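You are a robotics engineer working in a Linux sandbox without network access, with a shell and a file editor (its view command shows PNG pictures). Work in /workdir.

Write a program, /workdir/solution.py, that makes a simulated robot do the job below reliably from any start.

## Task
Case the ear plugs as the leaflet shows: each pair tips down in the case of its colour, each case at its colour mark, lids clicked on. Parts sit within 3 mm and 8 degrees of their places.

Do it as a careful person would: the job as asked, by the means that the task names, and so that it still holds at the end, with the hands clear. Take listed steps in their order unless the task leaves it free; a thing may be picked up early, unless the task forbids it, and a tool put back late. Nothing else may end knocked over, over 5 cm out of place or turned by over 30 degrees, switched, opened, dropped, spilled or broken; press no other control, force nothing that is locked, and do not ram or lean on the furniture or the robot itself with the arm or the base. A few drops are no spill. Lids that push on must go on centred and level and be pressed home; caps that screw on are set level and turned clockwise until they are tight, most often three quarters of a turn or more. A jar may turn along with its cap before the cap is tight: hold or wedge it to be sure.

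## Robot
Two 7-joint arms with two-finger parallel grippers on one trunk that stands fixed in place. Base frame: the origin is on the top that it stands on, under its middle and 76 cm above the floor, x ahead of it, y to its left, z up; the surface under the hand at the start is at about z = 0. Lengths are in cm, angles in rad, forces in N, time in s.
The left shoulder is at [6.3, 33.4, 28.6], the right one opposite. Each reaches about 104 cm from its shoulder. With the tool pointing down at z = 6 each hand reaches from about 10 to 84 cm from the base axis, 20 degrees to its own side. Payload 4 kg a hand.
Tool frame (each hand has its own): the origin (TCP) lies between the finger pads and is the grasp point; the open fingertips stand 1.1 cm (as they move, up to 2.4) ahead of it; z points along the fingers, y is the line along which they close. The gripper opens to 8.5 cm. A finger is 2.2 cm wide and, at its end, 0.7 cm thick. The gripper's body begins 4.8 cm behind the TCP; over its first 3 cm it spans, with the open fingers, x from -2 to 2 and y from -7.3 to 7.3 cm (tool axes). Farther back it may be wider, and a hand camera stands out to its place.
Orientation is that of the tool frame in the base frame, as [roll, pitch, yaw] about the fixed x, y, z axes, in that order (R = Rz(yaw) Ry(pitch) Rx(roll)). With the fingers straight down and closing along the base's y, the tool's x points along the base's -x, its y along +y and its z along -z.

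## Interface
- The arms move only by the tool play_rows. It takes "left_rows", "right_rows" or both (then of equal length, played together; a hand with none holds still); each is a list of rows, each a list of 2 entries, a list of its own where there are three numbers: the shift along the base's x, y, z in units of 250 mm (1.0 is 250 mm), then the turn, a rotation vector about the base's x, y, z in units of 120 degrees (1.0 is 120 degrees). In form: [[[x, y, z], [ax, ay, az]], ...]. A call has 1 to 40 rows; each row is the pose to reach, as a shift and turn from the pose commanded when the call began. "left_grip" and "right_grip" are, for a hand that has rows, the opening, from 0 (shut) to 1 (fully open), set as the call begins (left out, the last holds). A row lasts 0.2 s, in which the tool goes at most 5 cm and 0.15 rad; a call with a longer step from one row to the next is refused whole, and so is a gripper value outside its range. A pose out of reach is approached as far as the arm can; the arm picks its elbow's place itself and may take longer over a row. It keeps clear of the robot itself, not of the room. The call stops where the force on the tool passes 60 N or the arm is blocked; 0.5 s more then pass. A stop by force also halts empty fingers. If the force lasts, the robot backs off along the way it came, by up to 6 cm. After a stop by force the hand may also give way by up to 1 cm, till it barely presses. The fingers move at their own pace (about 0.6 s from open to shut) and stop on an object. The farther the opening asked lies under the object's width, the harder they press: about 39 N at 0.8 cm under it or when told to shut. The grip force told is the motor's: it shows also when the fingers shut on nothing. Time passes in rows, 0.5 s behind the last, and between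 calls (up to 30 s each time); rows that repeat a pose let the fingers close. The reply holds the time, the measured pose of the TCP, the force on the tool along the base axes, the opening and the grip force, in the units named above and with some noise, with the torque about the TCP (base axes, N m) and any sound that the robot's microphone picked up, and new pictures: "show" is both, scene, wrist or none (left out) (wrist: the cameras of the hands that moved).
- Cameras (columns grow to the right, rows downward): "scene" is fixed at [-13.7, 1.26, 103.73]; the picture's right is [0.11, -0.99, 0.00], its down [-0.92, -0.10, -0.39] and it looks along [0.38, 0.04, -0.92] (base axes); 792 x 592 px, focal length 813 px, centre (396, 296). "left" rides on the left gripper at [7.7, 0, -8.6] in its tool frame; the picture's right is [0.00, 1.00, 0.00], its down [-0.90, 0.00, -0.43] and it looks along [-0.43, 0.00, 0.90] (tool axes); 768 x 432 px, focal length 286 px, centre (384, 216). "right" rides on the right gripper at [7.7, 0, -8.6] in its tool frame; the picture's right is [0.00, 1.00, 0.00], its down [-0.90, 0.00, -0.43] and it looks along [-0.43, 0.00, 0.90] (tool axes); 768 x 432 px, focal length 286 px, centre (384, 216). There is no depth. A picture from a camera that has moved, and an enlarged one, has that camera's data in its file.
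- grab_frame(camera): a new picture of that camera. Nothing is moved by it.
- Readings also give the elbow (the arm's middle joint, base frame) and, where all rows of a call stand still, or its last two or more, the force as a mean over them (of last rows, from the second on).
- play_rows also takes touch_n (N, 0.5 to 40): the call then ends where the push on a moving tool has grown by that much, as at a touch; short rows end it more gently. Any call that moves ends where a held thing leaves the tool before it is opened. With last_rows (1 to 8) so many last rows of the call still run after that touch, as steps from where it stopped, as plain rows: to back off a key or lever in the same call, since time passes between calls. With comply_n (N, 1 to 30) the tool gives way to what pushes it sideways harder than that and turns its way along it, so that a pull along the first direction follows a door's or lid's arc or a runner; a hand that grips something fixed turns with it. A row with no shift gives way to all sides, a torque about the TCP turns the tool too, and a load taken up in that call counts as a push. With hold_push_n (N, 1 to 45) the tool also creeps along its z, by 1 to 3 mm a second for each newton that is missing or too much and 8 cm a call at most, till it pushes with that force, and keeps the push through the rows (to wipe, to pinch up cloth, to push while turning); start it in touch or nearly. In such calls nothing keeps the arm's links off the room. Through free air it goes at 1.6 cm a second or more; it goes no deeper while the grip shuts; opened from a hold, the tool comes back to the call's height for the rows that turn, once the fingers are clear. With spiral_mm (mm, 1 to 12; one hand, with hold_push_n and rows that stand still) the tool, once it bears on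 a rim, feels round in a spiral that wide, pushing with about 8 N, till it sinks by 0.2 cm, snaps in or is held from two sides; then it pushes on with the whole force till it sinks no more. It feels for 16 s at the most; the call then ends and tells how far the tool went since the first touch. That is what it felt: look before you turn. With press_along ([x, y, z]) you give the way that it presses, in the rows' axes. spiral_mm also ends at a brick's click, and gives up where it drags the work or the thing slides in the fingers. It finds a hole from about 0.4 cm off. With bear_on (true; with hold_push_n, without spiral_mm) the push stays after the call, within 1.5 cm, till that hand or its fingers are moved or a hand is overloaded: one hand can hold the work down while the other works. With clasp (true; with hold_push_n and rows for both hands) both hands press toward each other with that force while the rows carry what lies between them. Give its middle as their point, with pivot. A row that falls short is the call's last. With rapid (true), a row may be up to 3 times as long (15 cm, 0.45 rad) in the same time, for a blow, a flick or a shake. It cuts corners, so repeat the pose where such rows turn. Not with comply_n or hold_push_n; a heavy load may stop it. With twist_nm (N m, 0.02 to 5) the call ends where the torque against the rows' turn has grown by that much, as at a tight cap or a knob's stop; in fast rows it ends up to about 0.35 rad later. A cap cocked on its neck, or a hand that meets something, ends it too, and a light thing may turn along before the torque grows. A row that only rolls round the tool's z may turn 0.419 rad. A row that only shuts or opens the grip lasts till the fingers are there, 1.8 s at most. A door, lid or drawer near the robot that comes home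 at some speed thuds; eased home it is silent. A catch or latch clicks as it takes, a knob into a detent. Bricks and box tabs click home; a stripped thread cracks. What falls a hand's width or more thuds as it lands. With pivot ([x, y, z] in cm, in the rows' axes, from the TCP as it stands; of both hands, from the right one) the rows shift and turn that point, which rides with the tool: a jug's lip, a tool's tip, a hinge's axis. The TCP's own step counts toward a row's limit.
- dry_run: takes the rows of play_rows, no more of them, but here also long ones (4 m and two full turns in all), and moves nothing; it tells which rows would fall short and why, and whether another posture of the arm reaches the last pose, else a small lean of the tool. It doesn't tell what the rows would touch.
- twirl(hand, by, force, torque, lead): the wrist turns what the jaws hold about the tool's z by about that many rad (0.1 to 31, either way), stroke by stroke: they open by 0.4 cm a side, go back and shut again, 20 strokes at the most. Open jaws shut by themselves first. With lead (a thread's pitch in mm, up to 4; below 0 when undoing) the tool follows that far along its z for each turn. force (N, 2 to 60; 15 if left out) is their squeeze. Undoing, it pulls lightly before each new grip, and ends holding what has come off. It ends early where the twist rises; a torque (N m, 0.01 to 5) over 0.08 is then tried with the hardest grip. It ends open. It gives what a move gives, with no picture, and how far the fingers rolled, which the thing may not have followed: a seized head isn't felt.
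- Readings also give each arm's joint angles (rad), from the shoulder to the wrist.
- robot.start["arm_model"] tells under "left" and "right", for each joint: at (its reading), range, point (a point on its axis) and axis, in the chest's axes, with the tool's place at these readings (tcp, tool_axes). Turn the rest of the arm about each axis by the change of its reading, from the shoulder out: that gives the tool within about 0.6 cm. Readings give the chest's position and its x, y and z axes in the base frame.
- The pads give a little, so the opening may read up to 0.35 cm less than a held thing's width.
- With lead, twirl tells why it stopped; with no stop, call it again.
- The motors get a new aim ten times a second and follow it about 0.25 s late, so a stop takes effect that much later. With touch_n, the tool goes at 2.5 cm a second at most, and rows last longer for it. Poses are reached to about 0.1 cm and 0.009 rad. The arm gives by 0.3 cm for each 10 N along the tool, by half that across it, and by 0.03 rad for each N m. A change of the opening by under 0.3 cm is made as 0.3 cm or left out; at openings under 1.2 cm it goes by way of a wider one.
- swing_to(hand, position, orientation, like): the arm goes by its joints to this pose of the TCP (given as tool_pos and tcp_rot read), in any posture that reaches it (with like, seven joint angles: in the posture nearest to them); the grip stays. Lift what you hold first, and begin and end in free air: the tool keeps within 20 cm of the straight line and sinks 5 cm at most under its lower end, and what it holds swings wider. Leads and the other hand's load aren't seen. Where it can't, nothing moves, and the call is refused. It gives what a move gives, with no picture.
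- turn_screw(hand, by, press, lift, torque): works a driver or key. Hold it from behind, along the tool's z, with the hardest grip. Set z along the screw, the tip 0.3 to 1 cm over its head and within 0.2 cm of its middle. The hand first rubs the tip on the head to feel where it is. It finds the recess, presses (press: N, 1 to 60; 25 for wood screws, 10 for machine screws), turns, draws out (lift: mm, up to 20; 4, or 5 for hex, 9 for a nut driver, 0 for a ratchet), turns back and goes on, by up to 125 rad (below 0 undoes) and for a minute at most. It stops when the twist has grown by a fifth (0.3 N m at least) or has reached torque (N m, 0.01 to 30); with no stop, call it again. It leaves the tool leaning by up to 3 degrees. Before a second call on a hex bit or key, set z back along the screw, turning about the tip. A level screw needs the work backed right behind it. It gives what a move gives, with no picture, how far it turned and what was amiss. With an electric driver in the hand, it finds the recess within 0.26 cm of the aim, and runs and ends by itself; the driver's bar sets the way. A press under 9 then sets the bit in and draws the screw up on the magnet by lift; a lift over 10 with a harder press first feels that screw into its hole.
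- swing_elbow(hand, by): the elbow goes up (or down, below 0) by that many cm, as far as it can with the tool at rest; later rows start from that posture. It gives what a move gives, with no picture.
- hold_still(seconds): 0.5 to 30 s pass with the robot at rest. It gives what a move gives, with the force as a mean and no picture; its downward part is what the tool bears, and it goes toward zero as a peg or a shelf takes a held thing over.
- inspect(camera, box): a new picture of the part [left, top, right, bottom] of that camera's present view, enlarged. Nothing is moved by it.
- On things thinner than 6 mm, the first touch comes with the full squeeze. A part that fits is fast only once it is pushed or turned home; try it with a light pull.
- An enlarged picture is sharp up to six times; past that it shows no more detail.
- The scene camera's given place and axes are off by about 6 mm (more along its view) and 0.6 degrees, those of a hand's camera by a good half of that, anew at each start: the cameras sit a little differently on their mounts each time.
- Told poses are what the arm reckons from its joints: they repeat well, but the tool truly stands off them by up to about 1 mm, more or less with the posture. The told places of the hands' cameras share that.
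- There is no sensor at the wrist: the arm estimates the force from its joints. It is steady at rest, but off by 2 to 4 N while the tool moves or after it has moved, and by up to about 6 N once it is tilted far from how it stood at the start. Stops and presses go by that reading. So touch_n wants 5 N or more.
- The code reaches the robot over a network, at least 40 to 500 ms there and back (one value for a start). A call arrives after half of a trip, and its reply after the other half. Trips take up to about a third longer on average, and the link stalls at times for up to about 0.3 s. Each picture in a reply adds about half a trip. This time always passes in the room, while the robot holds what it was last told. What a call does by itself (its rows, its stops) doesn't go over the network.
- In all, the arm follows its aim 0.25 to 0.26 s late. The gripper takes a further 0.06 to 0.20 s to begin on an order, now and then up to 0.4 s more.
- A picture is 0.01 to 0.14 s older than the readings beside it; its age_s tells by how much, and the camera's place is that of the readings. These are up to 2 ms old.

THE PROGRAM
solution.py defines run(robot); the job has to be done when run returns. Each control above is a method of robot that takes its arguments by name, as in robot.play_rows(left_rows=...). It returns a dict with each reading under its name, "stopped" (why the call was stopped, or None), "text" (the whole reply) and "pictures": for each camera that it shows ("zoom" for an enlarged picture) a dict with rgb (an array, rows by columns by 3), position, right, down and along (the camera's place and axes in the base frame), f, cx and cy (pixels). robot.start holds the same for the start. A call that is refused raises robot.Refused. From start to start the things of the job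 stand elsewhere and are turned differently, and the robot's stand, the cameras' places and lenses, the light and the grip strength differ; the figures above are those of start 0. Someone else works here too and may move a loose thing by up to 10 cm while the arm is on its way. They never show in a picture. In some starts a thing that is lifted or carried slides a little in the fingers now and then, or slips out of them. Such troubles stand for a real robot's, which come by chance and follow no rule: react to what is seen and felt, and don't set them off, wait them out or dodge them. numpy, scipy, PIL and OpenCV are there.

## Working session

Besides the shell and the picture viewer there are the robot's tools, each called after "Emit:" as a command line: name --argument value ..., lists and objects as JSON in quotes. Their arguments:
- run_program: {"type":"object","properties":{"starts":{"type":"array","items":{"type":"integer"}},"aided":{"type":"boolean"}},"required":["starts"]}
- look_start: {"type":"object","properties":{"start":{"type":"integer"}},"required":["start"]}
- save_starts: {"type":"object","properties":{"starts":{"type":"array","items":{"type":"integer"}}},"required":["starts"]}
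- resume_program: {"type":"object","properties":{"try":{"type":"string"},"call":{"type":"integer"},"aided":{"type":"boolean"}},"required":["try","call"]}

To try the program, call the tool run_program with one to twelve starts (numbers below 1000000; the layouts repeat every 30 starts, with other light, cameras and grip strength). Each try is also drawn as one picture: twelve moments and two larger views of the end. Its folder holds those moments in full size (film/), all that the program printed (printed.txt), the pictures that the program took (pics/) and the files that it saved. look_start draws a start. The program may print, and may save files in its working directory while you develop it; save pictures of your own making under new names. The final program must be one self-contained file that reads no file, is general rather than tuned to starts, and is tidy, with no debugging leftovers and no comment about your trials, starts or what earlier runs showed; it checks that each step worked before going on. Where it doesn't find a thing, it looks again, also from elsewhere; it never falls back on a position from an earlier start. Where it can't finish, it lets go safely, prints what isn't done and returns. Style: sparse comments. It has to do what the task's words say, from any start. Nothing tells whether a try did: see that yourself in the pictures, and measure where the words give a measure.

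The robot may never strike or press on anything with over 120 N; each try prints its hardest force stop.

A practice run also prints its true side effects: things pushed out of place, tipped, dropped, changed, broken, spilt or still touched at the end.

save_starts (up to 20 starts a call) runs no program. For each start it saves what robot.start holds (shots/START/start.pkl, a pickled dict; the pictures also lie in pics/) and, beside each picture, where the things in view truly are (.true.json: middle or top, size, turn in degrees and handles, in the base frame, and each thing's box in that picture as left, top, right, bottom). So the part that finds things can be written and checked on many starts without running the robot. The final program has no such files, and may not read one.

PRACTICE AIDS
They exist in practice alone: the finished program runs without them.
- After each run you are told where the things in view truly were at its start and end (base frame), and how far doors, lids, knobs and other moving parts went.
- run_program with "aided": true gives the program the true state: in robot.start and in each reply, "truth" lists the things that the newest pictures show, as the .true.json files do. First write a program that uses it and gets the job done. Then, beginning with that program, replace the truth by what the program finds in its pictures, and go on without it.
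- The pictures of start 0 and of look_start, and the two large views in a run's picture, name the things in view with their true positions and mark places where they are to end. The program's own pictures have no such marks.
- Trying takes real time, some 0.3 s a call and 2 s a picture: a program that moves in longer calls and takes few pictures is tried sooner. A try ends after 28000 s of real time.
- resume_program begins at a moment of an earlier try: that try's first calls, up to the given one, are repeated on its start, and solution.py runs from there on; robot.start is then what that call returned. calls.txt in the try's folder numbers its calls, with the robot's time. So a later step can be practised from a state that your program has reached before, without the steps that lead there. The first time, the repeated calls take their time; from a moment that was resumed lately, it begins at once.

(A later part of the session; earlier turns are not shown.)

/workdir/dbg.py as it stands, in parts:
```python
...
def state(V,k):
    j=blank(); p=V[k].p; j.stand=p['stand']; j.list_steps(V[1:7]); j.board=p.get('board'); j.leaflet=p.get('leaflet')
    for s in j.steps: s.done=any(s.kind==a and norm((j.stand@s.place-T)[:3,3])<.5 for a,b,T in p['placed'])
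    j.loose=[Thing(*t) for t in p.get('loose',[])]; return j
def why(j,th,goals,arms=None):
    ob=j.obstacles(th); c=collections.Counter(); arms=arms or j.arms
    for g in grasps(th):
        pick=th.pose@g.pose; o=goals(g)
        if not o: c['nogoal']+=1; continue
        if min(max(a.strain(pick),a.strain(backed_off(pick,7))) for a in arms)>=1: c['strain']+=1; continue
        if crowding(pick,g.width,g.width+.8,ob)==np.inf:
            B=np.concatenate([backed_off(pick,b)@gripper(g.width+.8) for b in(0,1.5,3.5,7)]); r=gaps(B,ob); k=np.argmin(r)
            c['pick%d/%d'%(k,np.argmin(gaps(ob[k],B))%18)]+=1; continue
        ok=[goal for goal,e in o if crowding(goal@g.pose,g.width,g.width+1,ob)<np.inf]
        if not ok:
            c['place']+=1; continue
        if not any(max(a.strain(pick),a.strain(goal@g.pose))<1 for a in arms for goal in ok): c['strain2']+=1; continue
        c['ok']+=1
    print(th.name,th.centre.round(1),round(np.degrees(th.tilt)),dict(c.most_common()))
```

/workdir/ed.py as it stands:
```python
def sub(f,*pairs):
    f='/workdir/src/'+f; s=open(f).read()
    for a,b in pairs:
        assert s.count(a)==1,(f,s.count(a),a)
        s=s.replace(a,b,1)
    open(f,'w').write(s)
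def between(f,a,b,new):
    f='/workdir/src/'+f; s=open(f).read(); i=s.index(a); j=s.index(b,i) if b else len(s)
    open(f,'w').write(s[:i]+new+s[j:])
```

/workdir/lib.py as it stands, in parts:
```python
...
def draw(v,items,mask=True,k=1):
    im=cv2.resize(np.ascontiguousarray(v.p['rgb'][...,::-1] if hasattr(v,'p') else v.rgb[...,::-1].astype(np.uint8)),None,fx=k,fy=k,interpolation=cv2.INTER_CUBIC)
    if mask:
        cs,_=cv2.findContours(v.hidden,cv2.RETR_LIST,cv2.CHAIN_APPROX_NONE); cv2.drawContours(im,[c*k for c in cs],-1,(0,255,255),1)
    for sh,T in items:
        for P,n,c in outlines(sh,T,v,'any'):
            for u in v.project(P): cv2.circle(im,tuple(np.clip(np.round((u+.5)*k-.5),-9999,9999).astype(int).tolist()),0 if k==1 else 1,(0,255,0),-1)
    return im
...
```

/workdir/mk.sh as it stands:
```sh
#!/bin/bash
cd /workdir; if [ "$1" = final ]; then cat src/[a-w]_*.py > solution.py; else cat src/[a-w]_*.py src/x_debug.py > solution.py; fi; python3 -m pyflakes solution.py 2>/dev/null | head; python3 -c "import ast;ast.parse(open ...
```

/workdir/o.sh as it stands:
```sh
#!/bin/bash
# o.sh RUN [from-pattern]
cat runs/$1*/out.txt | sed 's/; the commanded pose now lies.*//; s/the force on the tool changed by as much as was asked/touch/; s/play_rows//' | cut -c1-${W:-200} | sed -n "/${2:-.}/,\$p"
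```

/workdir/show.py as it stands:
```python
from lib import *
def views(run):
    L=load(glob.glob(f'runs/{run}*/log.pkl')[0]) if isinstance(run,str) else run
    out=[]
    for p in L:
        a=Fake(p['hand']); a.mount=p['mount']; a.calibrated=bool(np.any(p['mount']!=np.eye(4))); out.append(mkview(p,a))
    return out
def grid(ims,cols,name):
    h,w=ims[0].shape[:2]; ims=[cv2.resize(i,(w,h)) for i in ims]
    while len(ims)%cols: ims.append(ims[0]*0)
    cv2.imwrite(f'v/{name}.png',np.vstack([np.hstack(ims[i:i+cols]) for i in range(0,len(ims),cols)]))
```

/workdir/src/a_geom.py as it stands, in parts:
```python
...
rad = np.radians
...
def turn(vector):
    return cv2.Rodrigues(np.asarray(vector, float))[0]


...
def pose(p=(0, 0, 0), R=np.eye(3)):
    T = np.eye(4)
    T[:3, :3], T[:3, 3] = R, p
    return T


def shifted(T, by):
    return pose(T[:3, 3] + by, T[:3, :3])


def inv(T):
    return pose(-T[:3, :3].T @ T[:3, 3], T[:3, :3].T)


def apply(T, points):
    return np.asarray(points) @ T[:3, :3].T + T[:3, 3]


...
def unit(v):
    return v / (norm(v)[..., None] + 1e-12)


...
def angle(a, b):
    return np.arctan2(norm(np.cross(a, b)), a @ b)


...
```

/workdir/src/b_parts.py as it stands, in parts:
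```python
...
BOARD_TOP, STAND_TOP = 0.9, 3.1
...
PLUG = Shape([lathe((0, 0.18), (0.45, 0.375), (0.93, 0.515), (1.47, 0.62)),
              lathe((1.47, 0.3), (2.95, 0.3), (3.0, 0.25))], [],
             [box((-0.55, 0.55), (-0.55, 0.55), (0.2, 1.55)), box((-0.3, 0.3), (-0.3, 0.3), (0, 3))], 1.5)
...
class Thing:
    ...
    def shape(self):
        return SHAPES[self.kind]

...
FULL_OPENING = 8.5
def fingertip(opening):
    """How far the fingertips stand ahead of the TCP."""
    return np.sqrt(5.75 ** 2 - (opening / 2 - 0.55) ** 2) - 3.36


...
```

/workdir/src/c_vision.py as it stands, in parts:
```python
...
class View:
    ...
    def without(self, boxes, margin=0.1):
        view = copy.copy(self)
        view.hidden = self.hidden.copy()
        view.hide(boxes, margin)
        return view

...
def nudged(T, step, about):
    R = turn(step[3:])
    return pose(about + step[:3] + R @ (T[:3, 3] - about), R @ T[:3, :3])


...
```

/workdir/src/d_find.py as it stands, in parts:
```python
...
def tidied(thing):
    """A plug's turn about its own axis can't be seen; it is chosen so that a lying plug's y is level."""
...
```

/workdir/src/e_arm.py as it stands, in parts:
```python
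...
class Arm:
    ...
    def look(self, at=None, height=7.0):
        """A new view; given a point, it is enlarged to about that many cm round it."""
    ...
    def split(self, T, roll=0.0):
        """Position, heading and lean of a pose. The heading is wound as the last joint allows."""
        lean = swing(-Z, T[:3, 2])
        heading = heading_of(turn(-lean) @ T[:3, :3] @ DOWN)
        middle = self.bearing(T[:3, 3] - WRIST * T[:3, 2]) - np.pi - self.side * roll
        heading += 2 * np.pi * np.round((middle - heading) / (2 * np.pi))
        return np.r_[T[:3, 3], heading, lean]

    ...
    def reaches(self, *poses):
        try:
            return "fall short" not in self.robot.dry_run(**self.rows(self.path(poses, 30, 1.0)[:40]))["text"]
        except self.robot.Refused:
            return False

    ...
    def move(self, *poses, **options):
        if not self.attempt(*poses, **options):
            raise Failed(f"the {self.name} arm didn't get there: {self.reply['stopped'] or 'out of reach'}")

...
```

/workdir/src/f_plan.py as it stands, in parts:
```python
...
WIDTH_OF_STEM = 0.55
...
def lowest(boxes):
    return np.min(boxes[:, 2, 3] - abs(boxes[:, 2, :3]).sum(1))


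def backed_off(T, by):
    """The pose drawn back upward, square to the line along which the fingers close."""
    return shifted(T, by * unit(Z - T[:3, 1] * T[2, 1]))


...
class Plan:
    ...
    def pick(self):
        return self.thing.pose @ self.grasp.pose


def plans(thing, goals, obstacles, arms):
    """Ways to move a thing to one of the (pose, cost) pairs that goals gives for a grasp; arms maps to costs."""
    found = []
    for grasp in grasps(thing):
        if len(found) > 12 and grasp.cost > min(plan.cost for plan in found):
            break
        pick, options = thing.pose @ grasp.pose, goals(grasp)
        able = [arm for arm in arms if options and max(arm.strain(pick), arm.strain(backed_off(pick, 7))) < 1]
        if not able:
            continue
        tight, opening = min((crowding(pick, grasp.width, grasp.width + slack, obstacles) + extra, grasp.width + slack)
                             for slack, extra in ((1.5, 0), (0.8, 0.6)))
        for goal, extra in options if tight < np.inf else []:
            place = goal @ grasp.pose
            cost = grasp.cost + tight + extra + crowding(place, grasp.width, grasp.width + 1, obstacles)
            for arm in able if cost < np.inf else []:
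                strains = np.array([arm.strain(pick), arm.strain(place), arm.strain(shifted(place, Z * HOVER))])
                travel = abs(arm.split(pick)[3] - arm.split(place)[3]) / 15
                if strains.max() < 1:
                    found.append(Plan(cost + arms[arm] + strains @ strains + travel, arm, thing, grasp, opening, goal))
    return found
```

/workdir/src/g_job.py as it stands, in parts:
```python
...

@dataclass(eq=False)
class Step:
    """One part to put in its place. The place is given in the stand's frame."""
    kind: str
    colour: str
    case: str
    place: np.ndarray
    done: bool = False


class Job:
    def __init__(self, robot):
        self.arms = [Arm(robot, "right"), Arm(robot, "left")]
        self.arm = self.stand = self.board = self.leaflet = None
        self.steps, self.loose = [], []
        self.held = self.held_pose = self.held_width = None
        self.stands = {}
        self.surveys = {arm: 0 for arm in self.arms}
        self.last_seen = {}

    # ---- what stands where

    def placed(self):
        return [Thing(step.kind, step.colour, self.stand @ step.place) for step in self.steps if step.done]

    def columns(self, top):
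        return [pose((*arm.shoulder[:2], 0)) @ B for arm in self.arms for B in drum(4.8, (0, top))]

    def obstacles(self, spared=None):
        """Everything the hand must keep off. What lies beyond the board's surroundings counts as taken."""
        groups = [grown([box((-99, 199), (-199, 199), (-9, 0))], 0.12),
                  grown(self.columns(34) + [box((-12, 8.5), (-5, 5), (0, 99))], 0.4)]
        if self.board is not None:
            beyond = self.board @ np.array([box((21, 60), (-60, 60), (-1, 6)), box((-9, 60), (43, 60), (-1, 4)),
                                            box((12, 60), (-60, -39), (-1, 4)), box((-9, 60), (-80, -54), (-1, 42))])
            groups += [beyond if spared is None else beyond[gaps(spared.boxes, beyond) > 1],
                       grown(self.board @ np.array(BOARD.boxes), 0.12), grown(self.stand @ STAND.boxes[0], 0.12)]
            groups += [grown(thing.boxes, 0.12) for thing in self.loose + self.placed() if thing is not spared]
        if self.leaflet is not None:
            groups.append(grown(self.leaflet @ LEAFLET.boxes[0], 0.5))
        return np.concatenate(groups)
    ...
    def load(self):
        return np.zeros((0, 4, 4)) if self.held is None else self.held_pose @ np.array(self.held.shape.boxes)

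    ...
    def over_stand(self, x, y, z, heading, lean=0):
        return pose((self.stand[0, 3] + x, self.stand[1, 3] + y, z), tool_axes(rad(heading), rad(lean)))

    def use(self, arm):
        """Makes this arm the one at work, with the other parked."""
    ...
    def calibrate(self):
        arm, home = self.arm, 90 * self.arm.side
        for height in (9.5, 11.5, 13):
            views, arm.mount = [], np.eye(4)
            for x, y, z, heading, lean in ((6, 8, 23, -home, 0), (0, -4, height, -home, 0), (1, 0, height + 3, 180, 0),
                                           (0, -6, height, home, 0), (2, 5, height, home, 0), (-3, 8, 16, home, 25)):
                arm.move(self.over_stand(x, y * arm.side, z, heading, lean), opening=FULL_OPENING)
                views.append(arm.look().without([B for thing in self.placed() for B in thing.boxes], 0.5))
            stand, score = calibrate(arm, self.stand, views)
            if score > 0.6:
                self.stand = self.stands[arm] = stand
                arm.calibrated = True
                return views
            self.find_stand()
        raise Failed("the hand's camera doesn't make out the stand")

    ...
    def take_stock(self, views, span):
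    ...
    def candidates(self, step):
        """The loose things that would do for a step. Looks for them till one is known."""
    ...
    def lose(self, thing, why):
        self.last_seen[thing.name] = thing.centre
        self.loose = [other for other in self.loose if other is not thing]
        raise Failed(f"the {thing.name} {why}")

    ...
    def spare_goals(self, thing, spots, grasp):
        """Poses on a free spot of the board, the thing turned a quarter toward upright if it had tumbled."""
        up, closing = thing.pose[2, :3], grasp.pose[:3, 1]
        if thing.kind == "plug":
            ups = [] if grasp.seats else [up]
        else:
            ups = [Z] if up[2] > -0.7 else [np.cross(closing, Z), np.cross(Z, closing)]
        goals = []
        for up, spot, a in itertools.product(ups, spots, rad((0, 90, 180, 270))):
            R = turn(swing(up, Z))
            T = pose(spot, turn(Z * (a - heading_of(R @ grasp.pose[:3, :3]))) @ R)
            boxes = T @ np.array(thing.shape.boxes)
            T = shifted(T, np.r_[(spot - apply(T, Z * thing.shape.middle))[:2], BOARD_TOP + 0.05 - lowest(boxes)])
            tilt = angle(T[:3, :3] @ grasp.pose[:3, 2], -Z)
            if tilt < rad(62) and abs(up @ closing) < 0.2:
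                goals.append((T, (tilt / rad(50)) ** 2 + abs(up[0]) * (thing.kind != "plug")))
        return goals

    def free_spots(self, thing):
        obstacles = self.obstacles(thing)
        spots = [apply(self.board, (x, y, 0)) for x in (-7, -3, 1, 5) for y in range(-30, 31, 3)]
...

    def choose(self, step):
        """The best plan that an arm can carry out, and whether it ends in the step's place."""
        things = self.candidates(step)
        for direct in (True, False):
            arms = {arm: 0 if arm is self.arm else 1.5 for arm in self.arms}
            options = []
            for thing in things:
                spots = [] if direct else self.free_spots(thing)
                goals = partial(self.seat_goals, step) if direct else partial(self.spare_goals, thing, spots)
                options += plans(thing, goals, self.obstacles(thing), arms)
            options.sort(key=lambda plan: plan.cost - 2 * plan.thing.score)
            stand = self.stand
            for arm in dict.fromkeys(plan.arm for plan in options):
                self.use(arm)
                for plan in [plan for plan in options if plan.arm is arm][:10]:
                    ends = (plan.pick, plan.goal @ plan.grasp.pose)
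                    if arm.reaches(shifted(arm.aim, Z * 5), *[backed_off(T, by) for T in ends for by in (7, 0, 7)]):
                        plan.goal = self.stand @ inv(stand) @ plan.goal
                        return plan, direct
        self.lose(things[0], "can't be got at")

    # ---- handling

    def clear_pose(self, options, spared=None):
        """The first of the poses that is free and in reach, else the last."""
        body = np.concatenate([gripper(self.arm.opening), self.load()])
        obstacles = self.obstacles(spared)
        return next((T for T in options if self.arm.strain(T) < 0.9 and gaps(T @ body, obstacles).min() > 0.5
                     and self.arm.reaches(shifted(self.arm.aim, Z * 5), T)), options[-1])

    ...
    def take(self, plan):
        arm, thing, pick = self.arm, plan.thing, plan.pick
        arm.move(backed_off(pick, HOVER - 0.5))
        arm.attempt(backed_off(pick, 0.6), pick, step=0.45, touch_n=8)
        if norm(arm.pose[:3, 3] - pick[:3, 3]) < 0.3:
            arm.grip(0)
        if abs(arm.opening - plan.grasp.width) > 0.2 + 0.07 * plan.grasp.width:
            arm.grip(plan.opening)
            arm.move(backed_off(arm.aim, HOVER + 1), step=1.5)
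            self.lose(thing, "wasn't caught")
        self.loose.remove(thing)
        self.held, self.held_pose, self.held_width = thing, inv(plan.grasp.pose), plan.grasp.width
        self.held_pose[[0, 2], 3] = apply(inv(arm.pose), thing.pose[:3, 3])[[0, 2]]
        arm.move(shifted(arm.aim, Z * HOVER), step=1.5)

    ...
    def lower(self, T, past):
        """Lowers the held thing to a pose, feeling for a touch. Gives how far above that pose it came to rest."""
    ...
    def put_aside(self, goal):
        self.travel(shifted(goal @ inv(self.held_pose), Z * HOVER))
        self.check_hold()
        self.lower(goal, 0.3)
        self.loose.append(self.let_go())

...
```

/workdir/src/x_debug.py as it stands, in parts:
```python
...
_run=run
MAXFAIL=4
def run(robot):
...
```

Emit:
run_program --starts '[12,15,7]' --aided true

```text
start 12: the program ran to its end; ended at 267 s after 208 calls; force stops 0; side effects: none; picture: runs/017_start12/film.png
truly, at the start (base frame, cm): sample case middle [20.2, 38.2, 2.1], turned 106.0 degrees; sample ear plug middle [17.5, -22.5, 2.4], turned -159.0 degrees; sample ear plug middle [24.0, -14.7, 2.4], turned -86.0 degrees; sample case middle [28.2, 22.9, 2.1], turned -42.0 degrees; sample ear plug middle [14.0, -11.6, 0.6], turned 102.0 degrees; sample ear plug middle [31.4, -29.4, 2.4], turned -147.0 degrees; sample case middle [29.8, 37.4, 2.1], turned -122.0 degrees; sample ear plug middle [21.3, -26.6, 2.6], turned -90.0 degrees; sample ear plug middle [30.1, -20.5, 2.4], turned -138.0 degrees; sample case middle [14.5, 20.9, 1.8], turned -162.0 degrees; sample ear plug middle [17.9, -18.6, 2.4], turned 173.0 degrees; sample ear plug middle [33.5, -22.6, 2.4], turned -91.0 degrees; sample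 case lid middle [35.3, 18.2, 2.1], turned -86.0 degrees; sample case lid middle [35.3, 9.4, 2.1], turned -96.0 degrees; sample case lid middle [37.8, 0.3, 2.1], turned 94.0 degrees; sample case lid middle [38.6, -7.2, 2.1], turned 66.0 degrees
truly, at the end (base frame, cm): sample case middle [25.5, 14.3, 3.5], turned 90.0 degrees; sample ear plug middle [17.5, -22.5, 2.4], turned -159.0 degrees; sample ear plug middle [24.0, -14.7, 2.4], turned -86.0 degrees; sample case middle [25.5, 8.1, 3.5], turned -90.0 degrees; sample ear plug middle [14.0, -11.6, 0.6], turned 102.0 degrees; sample ear plug middle [31.4, -29.4, 2.4], turned -147.0 degrees; sample case middle [25.5, 1.9, 3.5], turned -90.0 degrees; sample ear plug middle [21.3, -26.6, 2.6], turned -90.0 degrees; sample ear plug middle [30.1, -20.5, 2.4], turned -138.0 degrees; sample case middle [25.5, -4.3, 3.5], turned -90.0 degrees; sample ear plug middle [17.9, -18.6, 2.4], turned 173.0 degrees; sample ear plug middle [33.5, -22.6, 2.4], turned -91.0 degrees; sample case lid middle [35.3, 18.2, 2.1], turned -86.0 degrees; sample case lid middle [35.3, 9.4, 2.1], turned -96.0 degrees; sample case lid middle [37.8, 0.3, 2.1], turned 94.0 degrees; sample case lid middle [38.6, -7.2, 2.1], turned 66.0 degrees
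red case: the red case isn't where it was
red plug: the left arm didn't get there: out of reach
red plug: the left arm didn't get there: out of reach
red plug: the left arm didn't get there: out of reach
red plug: the left arm didn't get there: out of reach
CRASH

start 15: the program ran to its end; ended at 36 s after 16 calls; force stops 0; side effects: none; picture: runs/017_start15/film.png
truly, at the start (base frame, cm): sample case middle [18.2, 26.2, 2.1], turned -4.0 degrees; sample ear plug middle [19.3, -32.3, 2.4], turned 165.0 degrees; sample ear plug middle [31.3, -25.0, 1.5], turned 110.0 degrees; sample case middle [26.1, 14.4, 2.1], turned -15.0 degrees; sample ear plug middle [22.0, -21.4, 2.4], turned -173.0 degrees; sample ear plug middle [28.5, -40.9, 1.5], turned -165.0 degrees; sample case middle [26.6, 27.3, 2.1], turned 84.0 degrees; sample ear plug middle [23.3, -37.0, 2.4], turned 165.0 degrees; sample ear plug middle [32.4, -29.5, 2.4], turned -99.0 degrees; sample case middle [13.9, 16.1, 1.7], turned 66.0 degrees; sample ear plug middle [17.4, -28.9, 2.4], turned 80.0 degrees; sample ear plug middle [31.3, -33.9, 2.4], turned -165.0 degrees; sample case lid middle [35.3, 8.2, 2.1], turned -86.0 degrees; sample case lid middle [35.3, -0.6, 2.1], turned -96.0 degrees; sample case lid middle [35.3, -9.4, 2.1], turned -87.0 degrees; sample case lid middle [35.3, -18.2, 2.1], turned -92.0 degrees
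truly, at the end (base frame, cm): sample case middle [18.2, 26.2, 2.1], turned -4.0 degrees; sample ear plug middle [19.3, -32.3, 2.4], turned 165.0 degrees; sample ear plug middle [31.3, -25.0, 1.5], turned 110.0 degrees; sample case middle [26.1, 14.4, 2.1], turned -15.0 degrees; sample ear plug middle [22.0, -21.4, 2.4], turned -173.0 degrees; sample ear plug middle [28.5, -40.9, 1.5], turned -165.0 degrees; sample case middle [26.6, 27.3, 2.1], turned 84.0 degrees; sample ear plug middle [23.3, -37.0, 2.4], turned 165.0 degrees; sample case middle [13.9, 16.1, 1.7], turned 66.0 degrees; sample ear plug middle [17.4, -28.9, 2.4], turned 80.0 degrees; sample case lid middle [35.3, 8.2, 2.1], turned -86.0 degrees; sample case lid middle [35.3, -0.6, 2.1], turned -96.0 degrees; sample case lid middle [35.3, -9.4, 2.1], turned -87.0 degrees; sample case lid middle [35.3, -18.2, 2.1], turned -92.0 degrees; sample stand middle [24.3, -5.0, 2.0], turned -90.0 degrees; grey parts board middle [27.5, -5.0, 1.4], turned -90.0 degrees
Stopped: the right arm didn't get there: out of reach.
Not done: everything

start 7: the program ran to its end; ended at 517 s after 367 calls; force stops 0; side effects: none; picture: runs/017_start7/film.png
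truly, at the start (base frame, cm): sample case middle [28.6, 24.9, 2.1], turned 58.0 degrees; sample ear plug middle [26.3, -32.4, 2.6], turned -90.0 degrees; sample ear plug middle [32.7, -24.0, 2.6], turned -90.0 degrees; sample case middle [34.7, 14.5, 2.1], turned -98.0 degrees; sample ear plug middle [23.6, -21.1, 2.4], turned 26.0 degrees; sample ear plug middle [35.0, -35.6, 2.4], turned 20.0 degrees; sample case middle [35.8, 25.6, 2.1], turned -164.0 degrees; sample ear plug middle [18.9, -37.6, 0.6], turned 125.0 degrees; sample ear plug middle [32.7, -28.2, 2.6], turned -90.0 degrees; sample case middle [21.9, 18.5, 2.1], turned 73.0 degrees; sample ear plug middle [21.3, -26.0, 2.4], turned -52.0 degrees; sample ear plug middle [32.7, -32.4, 2.6], turned -90.0 degrees; sample case lid middle [40.7, 3.9, 2.1], turned 136.0 degrees; sample case lid middle [40.3, -3.1, 2.1], turned -23.0 degrees; sample case lid middle [39.7, -10.8, 2.1], turned 49.0 degrees; sample case lid middle [44.9, -18.0, 2.0], turned -8.0 degrees
truly, at the end (base frame, cm): sample case middle [30.5, 4.2, 3.5], turned 90.0 degrees; sample ear plug middle [30.5, 3.1, 4.4], turned -90.0 degrees; sample case middle [30.5, -1.9, 3.5], turned -90.0 degrees; sample ear plug middle [30.5, -0.8, 4.4], turned -16.0 degrees; sample ear plug middle [30.5, -3.1, 4.4], turned -74.0 degrees; sample case middle [30.5, -8.2, 3.5], turned -90.0 degrees; sample ear plug middle [18.9, -37.6, 0.6], turned 125.0 degrees; sample ear plug middle [30.5, -7.0, 4.4], turned -87.0 degrees; sample case middle [30.5, -14.3, 3.5], turned 90.0 degrees; sample ear plug middle [21.3, -26.0, 2.4], turned -52.0 degrees; sample ear plug middle [32.7, -32.4, 2.6], turned -90.0 degrees; sample case lid middle [40.7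, 3.9, 2.1], turned 136.0 degrees; sample case lid middle [40.3, -3.1, 2.1], turned -23.0 degrees; sample case lid middle [39.7, -10.8, 2.1], turned 49.0 degrees; sample case lid middle [45.0, -18.0, 2.0], turned -8.0 degrees; right mouse button middle [44.8, -45.4, 2.5], slid to -0.0 (shut 0.0, open 0.1)
truly, parts that move: right mouse button slides from 0 (shut) to 1 (open) mm: -0 at the start, -0 to -0 on the way, -0 at the end
red case: the red case isn't where it was
purple plug: the purple plug can't be got at
purple plug: the purple plug can't be got at
purple plug: the purple plug can't be got at
purple plug: the purple plug can't be got at
CRASH
```

```bash
cd /workdir; python3 sm.py 017
```

```text
## 017_start12 [208 267s] cpu 12
 43 red case: seen red case [20.06 38.24 2.11] tilt 0 sc 0.51 | err [1.56 5.54 0.01] ttilt 0 dyaw 0.3
 43 red case: FAIL the red case isn't where it was w 4.72
 80 red case: stand [ 0.03 -0.24] 0.78
 169 red plug: .  [[-0.4, 1.4, 0.1]] ['left hand out of reach, approached as far as the arm can: row 4 (row 4: joint 4 at its end (1 is at the shoulder); short by 0.7 cm and 0.035 rad)'
 169 red plug: FAIL the left arm didn't get there: out of reach w 8.52
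 182 red plug: .  [[-1.0, 0.8, 1.2]] ['left hand out of reach, approached as far as the arm can: row 4 (row 4: joint 4 at its end (1 is at the shoulder); short by 0.6 cm and 0.035 rad)'
 182 red plug: FAIL the left arm didn't get there: out of reach w 8.52
 195 red plug: .  [[0.5, 1.2, 1.0]] ['left hand out of reach, approached as far as the arm can: row 4 (row 4: joint 4 at its end (1 is at the shoulder); short by 0.7 cm and 0.035 rad)']
 195 red plug: FAIL the left arm didn't get there: out of reach w 8.52
 208 red plug: .  [[0.9, 0.6, 0.8]] ['left hand out of reach, approached as far as the arm can: row 4 (row 4: joint 4 at its end (1 is at the shoulder); short by 0.7 cm and 0.035 rad)']
 208 red plug: FAIL the left arm didn't get there: out of reach w 8.52
 208 red plug: ABORT
## 017_start15 [16 36s] cpu 0
 16 : .  [[1.0, -2.9, 0.0]] ['right hand out of reach, approached as far as the arm can: row 4 (row 4: joint 4 at its end (1 is at the shoulder); short by 1.0 cm and 0.052 rad)
## 017_start7 [367 516s] cpu 72
 43 red case: seen red case [28.71 24.85 2.09] tilt 0 sc 0.50 | err [-1.39 4.65 -0.01] ttilt 0 dyaw -0.6
 43 red case: FAIL the red case isn't where it was w 4.73
 305 purple plug: FAIL the purple plug can't be got at w 1.59
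 327 purple plug: FAIL the purple plug can't be got at w 8.47
 347 purple plug: FAIL the purple plug can't be got at w 8.47
 367 purple plug: FAIL the purple plug can't be got at w 8.47
 367 purple plug: ABORT
```

```bash
cd /workdir && ./o.sh 017_start7 "== purple plug" | sed -n 6,16p; cat > t6.py <<'E'
from dbg import *
V=views('017_start7'); j=state(V,len(V)-1)
th=[t for t in j.loose if t.name=='purple plug']
if not th:
    j.take_stock(V[-6:],np.array([-57,7])); th=[t for t in j.loose if t.name=='purple plug']
th=th[0]; print(th.pose.round(2),th.score)
st=[s for s in j.steps if not s.done][0]
for a in j.arms: why(j,th,partial(j.seat_goals,st),[a])
sp=j.free_spots(th); print(sp)
for a in j.arms: why(j,th,partial(j.spare_goals,th,sp),[a])
grid([draw(v,[(PLUG,th.pose)]) for v in V[-3:-1]],2,'a')
pickle.dump(th.pose,open('th7.pkl','wb'))
E
python3 t6.py
```

```text
[302 442s]   lower short -0.01 off [-0.08 -0.01] stand [29.36 -5.07]
[305 445s]   sits True [0.01 0.  ] purple plug [30.56 -7.01  4.4 ] tilt 0 sc 0.82 | err [ 0.06 -0.01  0.  ] ttilt 0 dyaw 0.0
[305 445s] == purple plug
[305 445s]   FAIL the purple plug can't be got at w 1.59
[327 479s] stock pp0.69 wp0.87 wp0.82 cl0.94 cl0.92 cl0.91 wp0.46 cl0.89 cl0.50 cl0.49 leaflet [17.3 13.9]
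[327 479s]   FAIL the purple plug can't be got at w 8.47
[347 497s] stock pp0.72 wp0.83 wp0.78 cl0.86 cl0.84 wp0.46 cl0.89 cl0.50 cl0.49 leaflet [17.3 13.9]
[347 497s]   FAIL the purple plug can't be got at w 8.47
[367 516s] stock pp0.74 wp0.80 wp0.80 cl0.97 cl0.93 cl0.88 wp0.46 cl0.89 cl0.50 cl0.49 leaflet [17.3 13.9]
[367 516s]   FAIL the purple plug can't be got at w 8.47
[367 516s] ABORT
[[-2.100e-01 -3.000e-02 -9.800e-01  2.054e+01]
 [ 1.000e-02 -1.000e+00  3.000e-02 -3.779e+01]
 [-9.800e-01 -0.000e+00  2.100e-01  2.000e-01]
 [ 0.000e+00  0.000e+00  0.000e+00  1.000e+00]] 0.7276642168650188
purple plug [ 19.1 -37.8   0.5] 78 {'strain': 144, 'nogoal': 26}
purple plug [ 19.1 -37.8   0.5] 78 {'strain': 60, 'pick2/15': 48, 'nogoal': 26, 'pick4/12': 24, 'pick3/16': 12}
[array([29.56628981, 15.7877009 ,  0.89892645]), array([25.56629123, 15.78441809,  0.89816839]), array([33.56628839, 15.7909837 ,  0.89968451])]
purple plug [ 19.1 -37.8   0.5] 78 {'nogoal': 144, 'strain': 22, 'pick16/17': 2, 'pick0/0': 1, 'pick0/17': 1}
purple plug [ 19.1 -37.8   0.5] 78 {'nogoal': 144, 'strain': 16, 'pick2/15': 6, 'pick4/15': 2, 'pick1/14': 1, 'pick4/17': 1}
```

View /workdir/v/a.png

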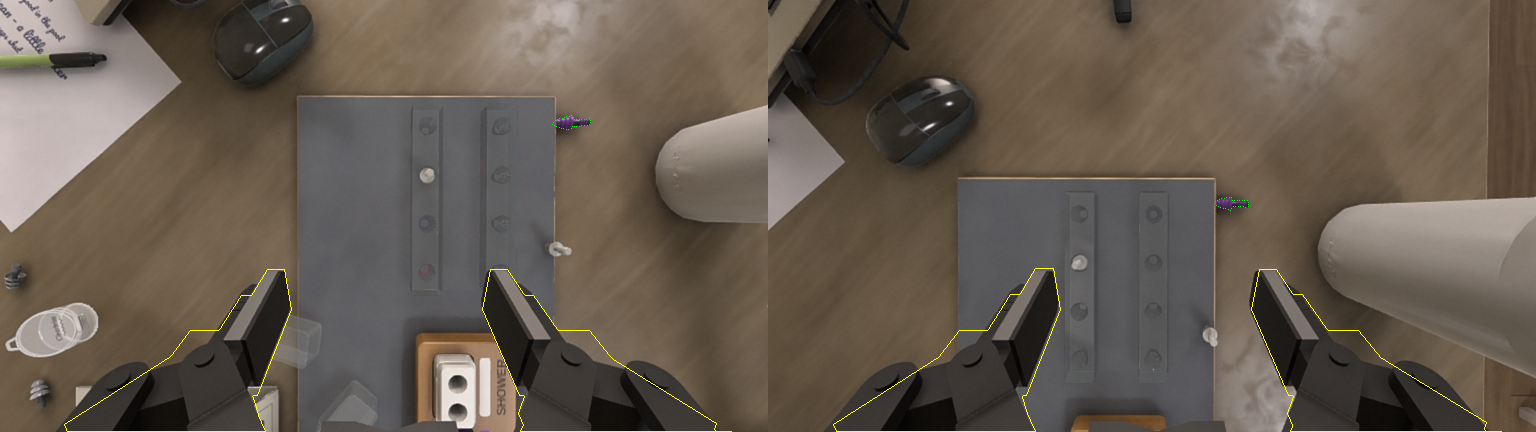

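```bash
cd /workdir && python3 - <<'E'
from ed import *
between('f_plan.py',"@dataclass\nclass Grasp:","@dataclass\nclass Plan:",'''@dataclass
class Grasp:
    """The tool's pose in a thing's frame, once the shutting fingers have turned the thing by twist.

    Only some grasps let the thing be put in its place.
    """
    pose: np.ndarray
    twist: np.ndarray
    width: float
    cost: float
    seats: bool


def grasps(thing):
    up = thing.pose[2, :3]
    found = []

    def add(tip, closing, approach, width, cost, seats, twist=0.0):
        tilt = angle(-approach, up)
        if tilt < rad(62) and abs(closing @ up) < 0.6:
            T = pose(tip - approach * fingertip(width), np.c_[np.cross(closing, approach), closing, approach])
            turned = nudged(np.eye(4), np.r_[0, 0, 0, up * twist], Z * thing.shape.middle)
            found.append(Grasp(T, turned, width, cost + 2 * abs(twist) + (tilt / rad(50)) ** 2, seats))

    leans = rad(np.arange(-60, 61, 10))
    standing = thing.tilt < rad(45)
    if thing.kind == "plug":
        sides, twists, asides = [(Y, 1.2), (-Y, 1.2)], rad((0, 20, -20, 35, -35)), (0, 0.4, -0.4, 0.8, -0.8)
        turns = np.arange(0, 360, 15) if standing else (90, 270, 80, 100, 260, 280)
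        for a, lean, aside, higher in itertools.product(rad(turns), leans[1:-1], (0, 0.35, -0.35), (0, 0.25)):
            closing = turn(Z * a) @ X
            approach = turn(closing * lean) @ -Z
            tip = Z * (max(1.9, 1.7 + 0.56 * np.tan(abs(lean))) + higher) + aside * np.cross(closing, approach)
            cost = (lean / rad(45)) ** 2 + abs(aside) + 4 * higher + 2 * abs(closing @ up)
            add(tip, closing, approach, WIDTH_OF_STEM, cost, True)
    else:
        sides, twists, asides = [(Y, 3.2), (-Y, 3.2), (X, 5.4), (-X, 5.4)], (0,), (0,)
        for (closing, width), lean, aside in itertools.product(sides if standing else [], leans[2:-2], (0, 1, -1)):
            height = (0.9 if thing.kind == "case" else 0.55) + 1.1 * np.sin(abs(lean))
            tip = Z * height + np.cross(closing, Z) * aside * (1.0 if width < 4 else 0.4)
            add(tip, closing, turn(closing * lean) @ -Z, width, (lean / rad(35)) ** 2 + 0.8 * abs(aside), width < 4)
    for (closing, width), lean, aside, twist in itertools.product([] if standing else sides, leans, asides, twists):
        approach = turn(closing * lean) @ unit(closing * (closing @ up) - up)
        tip = Z * thing.shape.middle + 0.25 * approach + aside * np.cross(closing, approach)
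        add(tip, closing, approach, width, abs(aside), False, twist)
    return sorted(found, key=lambda grasp: grasp.cost)


''')
sub('f_plan.py',("return self.thing.pose @ self.grasp.pose","return self.thing.pose @ self.grasp.twist @ self.grasp.pose"),
 ("pick, options = thing.pose @ grasp.pose, goals(grasp)","pick, options = thing.pose @ grasp.twist @ grasp.pose, goals(grasp)"),
 ("if len(found) > 12 and grasp.cost > min(plan.cost for plan in found):","if len({id(plan.grasp) for plan in found}) > 8 and grasp.cost + 0.6 > min(plan.cost for plan in found):"))
sub('g_job.py',("apply(inv(arm.pose), thing.pose[:3, 3])[[0, 2]]","(inv(arm.pose) @ thing.pose @ plan.grasp.twist)[[0, 2], 3]"),
 ("ups = [] if grasp.seats else [up]","ups = [] if grasp.seats and thing.tilt > rad(45) else [up]"))
between('g_job.py',"            for x, y, z, heading, lean in ((6, 8","            stand, score = calibrate(","""            for x, y, z, heading, lean in ((6, 8, 23, -home, 0), (0, -4, height, -home, 0), (1, 0, height + 3, 180, 0),
                                           (0, -6, height, home, 0), (2, 5, height, home, 0), (6, -4, 16, home, 25)):
                T = self.over_stand(x, y * arm.side, z, heading, lean)
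                if arm.reaches(T):
                    arm.move(T, opening=FULL_OPENING)
                    views.append(arm.look().without([B for thing in self.placed() for B in thing.boxes], 0.5))
""")
between('g_job.py',"    def choose(","    # ---- handling",'''    def leads_on(self, step, plan, known):
        """Whether a plug that is put aside can be seated from there."""
        key = tuple(plan.goal[:3, 2:].round(1).flat)
        if step.kind == "plug" and key not in known:
            there = tidied(Thing(step.kind, step.colour, plan.goal))
            ways = plans(there, partial(self.seat_goals, step), self.obstacles(plan.thing), dict.fromkeys(self.arms, 0))
            known[key] = len({id(way.grasp) for way in ways}) > 3
        return known.get(key, True)

    def choose(self, step):
        """The best plan that an arm can carry out, and whether it ends in the step's place."""
        things = self.candidates(step)
        for direct in (True, False):
            arms = {arm: 0 if arm is self.arm else 1.5 for arm in self.arms}
            options, stand, known = [], self.stand, {}
            for thing in things:
                spots = [] if direct else self.free_spots(thing)
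                goals = partial(self.seat_goals, step) if direct else partial(self.spare_goals, thing, spots)
                options += plans(thing, goals, self.obstacles(thing), arms)
            options.sort(key=lambda plan: plan.cost - 2 * plan.thing.score)
            for arm in dict.fromkeys(plan.arm for plan in options):
                own = (plan for plan in options if plan.arm is arm and (direct or self.leads_on(step, plan, known)))
                out_of_reach = []
                for plan in itertools.islice((plan for plan in own if id(plan.grasp) not in out_of_reach), 20):
                    self.use(arm)
                    pick, place = ([backed_off(T, by) for by in (7, 0, 7)] for T in (plan.pick, plan.goal @ plan.grasp.pose))
                    if not arm.reaches(shifted(arm.aim, Z * 5), *pick):
                        out_of_reach.append(id(plan.grasp))
                    elif arm.reaches(shifted(arm.aim, Z * 5), *pick, *place):
                        plan.goal = self.stand @ inv(stand) @ plan.goal
                        return plan, direct
        self.lose(things[0], "can't be got at")

''')
E
sed -i 's/pick=th.pose@g.pose/pick=th.pose@g.twist@g.pose/' dbg.py
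cat > t6.py <<'E'
from dbg import *
V=views('017_start7'); j=state(V,len(V)-1)
th=Thing('plug','purple',pickle.load(open('th7.pkl','rb')),.7); j.loose=[t for t in j.loose if t.name!='purple plug']+[th]
st=[s for s in j.steps if not s.done][0]
sp=j.free_spots(th); t0=time.time()
P=plans(th,partial(j.spare_goals,th,sp),j.obstacles(th),{a:0 for a in j.arms}); P.sort(key=lambda p:p.cost); print(len(P),time.time()-t0)
kn={}
for p in P[:14]: print(p.arm.name,round(p.cost,1),p.opening,np.degrees(p.arm.split(p.pick)[3:]).round(),p.goal[:3,2:].round(1).T.ravel(),j.leads_on(st,p,kn))
print(time.time()-t0)
E
python3 t6.py
```

```text
124 1.9034991264343262
right 2.9 2.7 [-182.    1.   30.   -0.] [-1.   0.   0.2 27.  15.8  1.4] True
right 2.9 2.7 [-182.    1.   30.   -0.] [-1.   0.   0.2 31.  15.8  1.4] True
right 3.0 2.7 [-182.    1.   30.   -0.] [-1.   0.   0.2 35.  15.8  1.4] True
right 3.1 2.7 [-182.    1.   30.   -0.] [-0.  -1.   0.2 25.6 17.3  1.4] True
right 3.1 2.7 [-182.    1.   30.   -0.] [ 0.   1.   0.2 25.6 14.3  1.4] True
right 3.1 2.7 [-182.    1.   30.   -0.] [ 1.  -0.   0.2 24.1 15.8  1.4] True
right 3.1 2.7 [-182.    1.   30.   -0.] [ 1.  -0.   0.2 28.1 15.8  1.4] True
right 3.1 2.7 [-182.    1.   30.   -0.] [ 1.  -0.   0.2 32.1 15.8  1.4] True
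right 3.4 2.7 [-182.    1.   30.   -0.] [ 0.   1.   0.2 33.6 14.3  1.4] True
right 3.4 2.7 [-182.    1.   30.   -0.] [-0.  -1.   0.2 29.6 17.3  1.4] True
right 3.7 2.7 [-182.    1.   30.   -0.] [ 0.   1.   0.2 29.6 14.3  1.4] True
right 4.0 2.7 [-182.    1.   30.   -0.] [-0.  -1.   0.2 33.6 17.3  1.4] True
left 4.1 2.7 [-162.   -6.   19.    0.] [-1.   0.   0.2 27.  15.8  1.4] True
left 4.1 2.7 [-162.   -6.   19.    0.] [-1.   0.   0.2 31.  15.8  1.4] True
15.617794752120972
```

```bash
cd /workdir && python3 - <<'E'
from ed import *
sub('g_job.py',("""            boxes = T @ np.array(thing.shape.boxes)
            T = shifted(T, np.r_[(spot - apply(T, Z * thing.shape.middle))[:2], BOARD_TOP + 0.05 - lowest(boxes)])
""","""            foot = apply(T, np.vstack(thing.shape.pieces))[:, 2].min()
            T = shifted(T, spot - np.r_[apply(T, Z * thing.shape.middle)[:2], foot - 0.05])
"""),("self.lower(goal, 0.3)","self.lower(goal, 0.2)"))
sub('x_debug.py',("MAXFAIL=4","MAXFAIL=3"))
E
./mk.sh
```

```text
1376 solution.py
```

Emit:
run_program --starts '[7,12,15,17]' --aided true

```text
start 7: the program ran to its end; ended at 848 s after 595 calls; force stops 0; side effects: none; picture: runs/018_start7/film.png
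truly, at the start (base frame, cm): sample case middle [28.6, 24.9, 2.1], turned 58.0 degrees; sample ear plug middle [26.3, -32.4, 2.6], turned -90.0 degrees; sample ear plug middle [32.7, -24.0, 2.6], turned -90.0 degrees; sample case middle [34.7, 14.5, 2.1], turned -98.0 degrees; sample ear plug middle [23.6, -21.1, 2.4], turned 26.0 degrees; sample ear plug middle [35.0, -35.6, 2.4], turned 20.0 degrees; sample case middle [35.8, 25.6, 2.1], turned -164.0 degrees; sample ear plug middle [18.9, -37.6, 0.6], turned 125.0 degrees; sample ear plug middle [32.7, -28.2, 2.6], turned -90.0 degrees; sample case middle [21.9, 18.5, 2.1], turned 73.0 degrees; sample ear plug middle [21.3, -26.0, 2.4], turned -52.0 degrees; sample ear plug middle [32.7, -32.4, 2.6], turned -90.0 degrees; sample case lid middle [40.7, 3.9, 2.1], turned 136.0 degrees; sample case lid middle [40.3, -3.1, 2.1], turned -23.0 degrees; sample case lid middle [39.7, -10.8, 2.1], turned 49.0 degrees; sample case lid middle [44.9, -18.0, 2.0], turned -8.0 degrees
truly, at the end (base frame, cm): sample case middle [30.5, 4.3, 3.5], turned 90.0 degrees; sample ear plug middle [30.5, 3.1, 4.4], turned -134.0 degrees; sample ear plug middle [30.5, 5.4, 4.4], turned -88.0 degrees; sample case middle [30.5, -1.9, 3.5], turned -90.0 degrees; sample ear plug middle [30.5, -0.8, 4.4], turned -18.0 degrees; sample ear plug middle [30.5, -3.1, 4.4], turned -74.0 degrees; sample case middle [30.5, -8.1, 3.5], turned -90.0 degrees; sample ear plug middle [30.5, -9.3, 4.4], turned 3.0 degrees; sample ear plug middle [30.5, -7.0, 4.4], turned -88.0 degrees; sample case middle [30.5, -14.3, 3.5], turned 90.0 degrees; sample ear plug middle [30.5, -13.2, 4.4], turned 7.0 degrees; sample ear plug middle [30.5, -15.5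, 4.4], turned -91.0 degrees; sample case lid middle [30.5, 4.3, 5.3], turned 90.0 degrees; sample case lid middle [30.5, -1.9, 5.3], turned -90.0 degrees; sample case lid middle [30.5, -14.3, 5.3], turned -90.0 degrees; sample case lid middle [30.5, -8.1, 5.3], turned -89.0 degrees
purple plug: the purple plug can't be got at
purple plug: the purple plug can't be got at
purple plug: the purple plug can't be got at
All done.

start 12: the program ran to its end; ended at 284 s after 261 calls; force stops 0; side effects: none; picture: runs/018_start12/film.png
truly, at the start (base frame, cm): sample case middle [20.2, 38.2, 2.1], turned 106.0 degrees; sample ear plug middle [17.5, -22.5, 2.4], turned -159.0 degrees; sample ear plug middle [24.0, -14.7, 2.4], turned -86.0 degrees; sample case middle [28.2, 22.9, 2.1], turned -42.0 degrees; sample ear plug middle [14.0, -11.6, 0.6], turned 102.0 degrees; sample ear plug middle [31.4, -29.4, 2.4], turned -147.0 degrees; sample case middle [29.8, 37.4, 2.1], turned -122.0 degrees; sample ear plug middle [21.3, -26.6, 2.6], turned -90.0 degrees; sample ear plug middle [30.1, -20.5, 2.4], turned -138.0 degrees; sample case middle [14.5, 20.9, 1.8], turned -162.0 degrees; sample ear plug middle [17.9, -18.6, 2.4], turned 173.0 degrees; sample ear plug middle [33.5, -22.6, 2.4], turned -91.0 degrees; sample case lid middle [35.3, 18.2, 2.1], turned -86.0 degrees; sample case lid middle [35.3, 9.4, 2.1], turned -96.0 degrees; sample case lid middle [37.8, 0.3, 2.1], turned 94.0 degrees; sample case lid middle [38.6, -7.2, 2.1], turned 66.0 degrees
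truly, at the end (base frame, cm): sample case middle [25.5, 14.3, 3.5], turned 90.0 degrees; sample ear plug middle [25.5, 15.5, 4.4], turned -162.0 degrees; sample ear plug middle [25.6, 13.2, 4.4], turned -172.0 degrees; sample case middle [25.5, 8.1, 3.5], turned -90.0 degrees; sample ear plug middle [14.0, -11.6, 0.6], turned 102.0 degrees; sample ear plug middle [25.5, 9.2, 4.4], turned -176.0 degrees; sample case middle [25.5, 1.9, 3.5], turned -90.0 degrees; sample ear plug middle [21.3, -26.6, 2.6], turned -90.0 degrees; sample ear plug middle [30.1, -20.5, 2.4], turned -138.0 degrees; sample case middle [25.5, -4.3, 3.5], turned -90.0 degrees; sample ear plug middle [17.9, -18.6, 2.4], turned 173.0 degrees; sample ear plug middle [33.5, -22.6, 2.4], turned -91.0 degrees; sample case lid middle [35.3, 18.2, 2.1], turned -86.0 degrees; sample case lid middle [35.3, 9.4, 2.1], turned -96.0 degrees; sample case lid middle [37.8, 0.3, 2.1], turned 94.0 degrees; sample case lid middle [38.6, -7.2, 2.1], turned 66.0 degrees
truly, parts that move: right mouse button slides from 0 (shut) to 1 (open) mm: -0 at the start, -0 to -0 on the way, -0 at the end; mouse wheel turns from 0 (shut) to 360 (open) degrees: -0 at the start, -0 to -0 on the way, -0 at the end
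teal plug: no free way there
teal plug: no free way there
teal plug: no free way there
teal plug: no free way there
CRASH

start 15: the program ran to its end; ended at 185 s after 153 calls; force stops 0; side effects: none; picture: runs/018_start15/film.png
truly, at the start (base frame, cm): sample case middle [18.2, 26.2, 2.1], turned -4.0 degrees; sample ear plug middle [19.3, -32.3, 2.4], turned 165.0 degrees; sample ear plug middle [31.3, -25.0, 1.5], turned 110.0 degrees; sample case middle [26.1, 14.4, 2.1], turned -15.0 degrees; sample ear plug middle [22.0, -21.4, 2.4], turned -173.0 degrees; sample ear plug middle [28.5, -40.9, 1.5], turned -165.0 degrees; sample case middle [26.6, 27.3, 2.1], turned 84.0 degrees; sample ear plug middle [23.3, -37.0, 2.4], turned 165.0 degrees; sample ear plug middle [32.4, -29.5, 2.4], turned -99.0 degrees; sample case middle [13.9, 16.1, 1.7], turned 66.0 degrees; sample ear plug middle [17.4, -28.9, 2.4], turned 80.0 degrees; sample ear plug middle [31.3, -33.9, 2.4], turned -165.0 degrees; sample case lid middle [35.3, 8.2, 2.1], turned -86.0 degrees; sample case lid middle [35.3, -0.6, 2.1], turned -96.0 degrees; sample case lid middle [35.3, -9.4, 2.1], turned -87.0 degrees; sample case lid middle [35.3, -18.2, 2.1], turned -92.0 degrees
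truly, at the end (base frame, cm): sample case middle [25.5, 4.3, 3.5], turned 90.0 degrees; sample ear plug middle [19.3, -32.3, 2.4], turned 165.0 degrees; sample ear plug middle [31.3, -25.0, 1.5], turned 110.0 degrees; sample case middle [25.5, -1.9, 3.5], turned -90.0 degrees; sample ear plug middle [22.0, -21.4, 2.4], turned -173.0 degrees; sample ear plug middle [28.5, -40.9, 1.5], turned -165.0 degrees; sample case middle [25.5, -8.1, 3.5], turned 90.0 degrees; sample ear plug middle [23.3, -37.0, 2.4], turned 165.0 degrees; sample ear plug middle [32.4, -29.5, 2.4], turned -99.0 degrees; sample case middle [13.9, 16.1, 1.7], turned 66.0 degrees; sample ear plug middle [17.4, -28.9, 2.4], turned 80.0 degrees; sample ear plug middle [31.3, -33.9, 2.4], turned -165.0 degrees; sample case lid middle [35.3, 8.2, 2.1], turned -86.0 degrees; sample case lid middle [35.3, -0.6, 2.1], turned -96.0 degrees; sample case lid middle [35.3, -9.4, 2.1], turned -87.0 degrees; sample case lid middle [35.3, -18.2, 2.1], turned -92.0 degrees
red case: the red case isn't where it was
white case: no free way there
white case: no free way there
white case: no free way there
CRASH

start 17: the program ran to its end; ended at 783 s after 550 calls; force stops 0; side effects: none; picture: runs/018_start17/film.png
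truly, at the start (base frame, cm): sample case middle [16.2, 35.2, 2.1], turned -140.0 degrees; sample ear plug middle [21.3, -22.4, 2.6], turned -90.0 degrees; sample ear plug middle [25.7, -11.9, 2.4], turned -81.0 degrees; sample case middle [30.3, 25.8, 2.1], turned -1.0 degrees; sample ear plug middle [28.4, -31.3, 1.5], turned -118.0 degrees; sample case middle [25.2, 37.0, 2.1], turned -25.0 degrees; sample ear plug middle [14.0, -30.2, 0.6], turned 118.0 degrees; sample ear plug middle [27.7, -18.2, 2.6], turned -90.0 degrees; sample case middle [19.7, 26.4, 2.1], turned 21.0 degrees; sample ear plug middle [17.1, -15.9, 2.4], turned -36.0 degrees; sample ear plug middle [24.1, -22.2, 2.4], turned -116.0 degrees; sample case lid middle [33.5, 19.9, 2.1], turned -180.0 degrees; sample case lid middle [33.9, 6.4, 2.1], turned -48.0 degrees; sample case lid middle [32.9, -2.0, 2.1], turned -174.0 degrees; sample case lid middle [40.0, -10.3, 1.9], turned 53.0 degrees; sampler leaflet middle [51.0, 18.5, 13.3], turned -90.0 degrees
truly, at the end (base frame, cm): sample case middle [25.5, 14.3, 3.5], turned 90.0 degrees; sample case middle [25.5, 8.0, 3.5], turned -90.0 degrees; sample case middle [25.5, 1.9, 3.5], turned -90.0 degrees; sample ear plug middle [24.4, 26.0, 1.5], turned 99.0 degrees; sample ear plug middle [25.5, 3.1, 4.4], turned -76.0 degrees; sample case middle [25.5, -4.4, 3.5], turned -90.0 degrees; sample ear plug middle [25.4, -3.2, 4.4], turned -4.0 degrees; sample ear plug middle [25.5, -5.6, 4.4], turned -23.0 degrees; sample case lid middle [25.5, -4.4, 5.3], turned -90.0 degrees; sample case lid middle [33.9, 6.4, 2.1], turned -48.0 degrees; sample case lid middle [25.5, 8.0, 5.3], turned 90.0 degrees; sample case lid middle [25.5, 14.3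, 5.3], turned 90.0 degrees; mobile phone middle [20.3, -60.5, 32.4], turned -112.0 degrees; camera head middle [25.3, -54.6, 38.6], turned to -0.0 degrees (shut -45.0, open 45.0); camera swivel arm middle [25.6, -53.5, 38.3], turned to -0.0 degrees (shut -90.0, open 90.0); pocket camera middle [25.0, -55.1, 33.4], turned -112.0 degrees
truly, parts that move: right mouse button slides from 0 (shut) to 1 (open) mm: -0 at the start, -0 to -0 on the way, -0 at the end; left mouse button slides from 0 (shut) to 1 (open) mm: -0 at the start, -0 to -0 on the way, -0 at the end; ear plug case lid turns from 0 (shut) to 170 (open) degrees: 26 at the start, 26 to 26 on the way, 26 at the end; camera head turns from -45 (shut) to 45 (open) degrees: -0 at the start, -0 to -0 on the way, -0 at the end; camera swivel arm turns from -90 (shut) to 90 (open) degrees: -0 at the start, -0 to -0 on the way, -0 at the end
purple plug: the purple plug can't be got at
purple plug: the purple plug can't be got at
Not done: purple plug, purple lid
```

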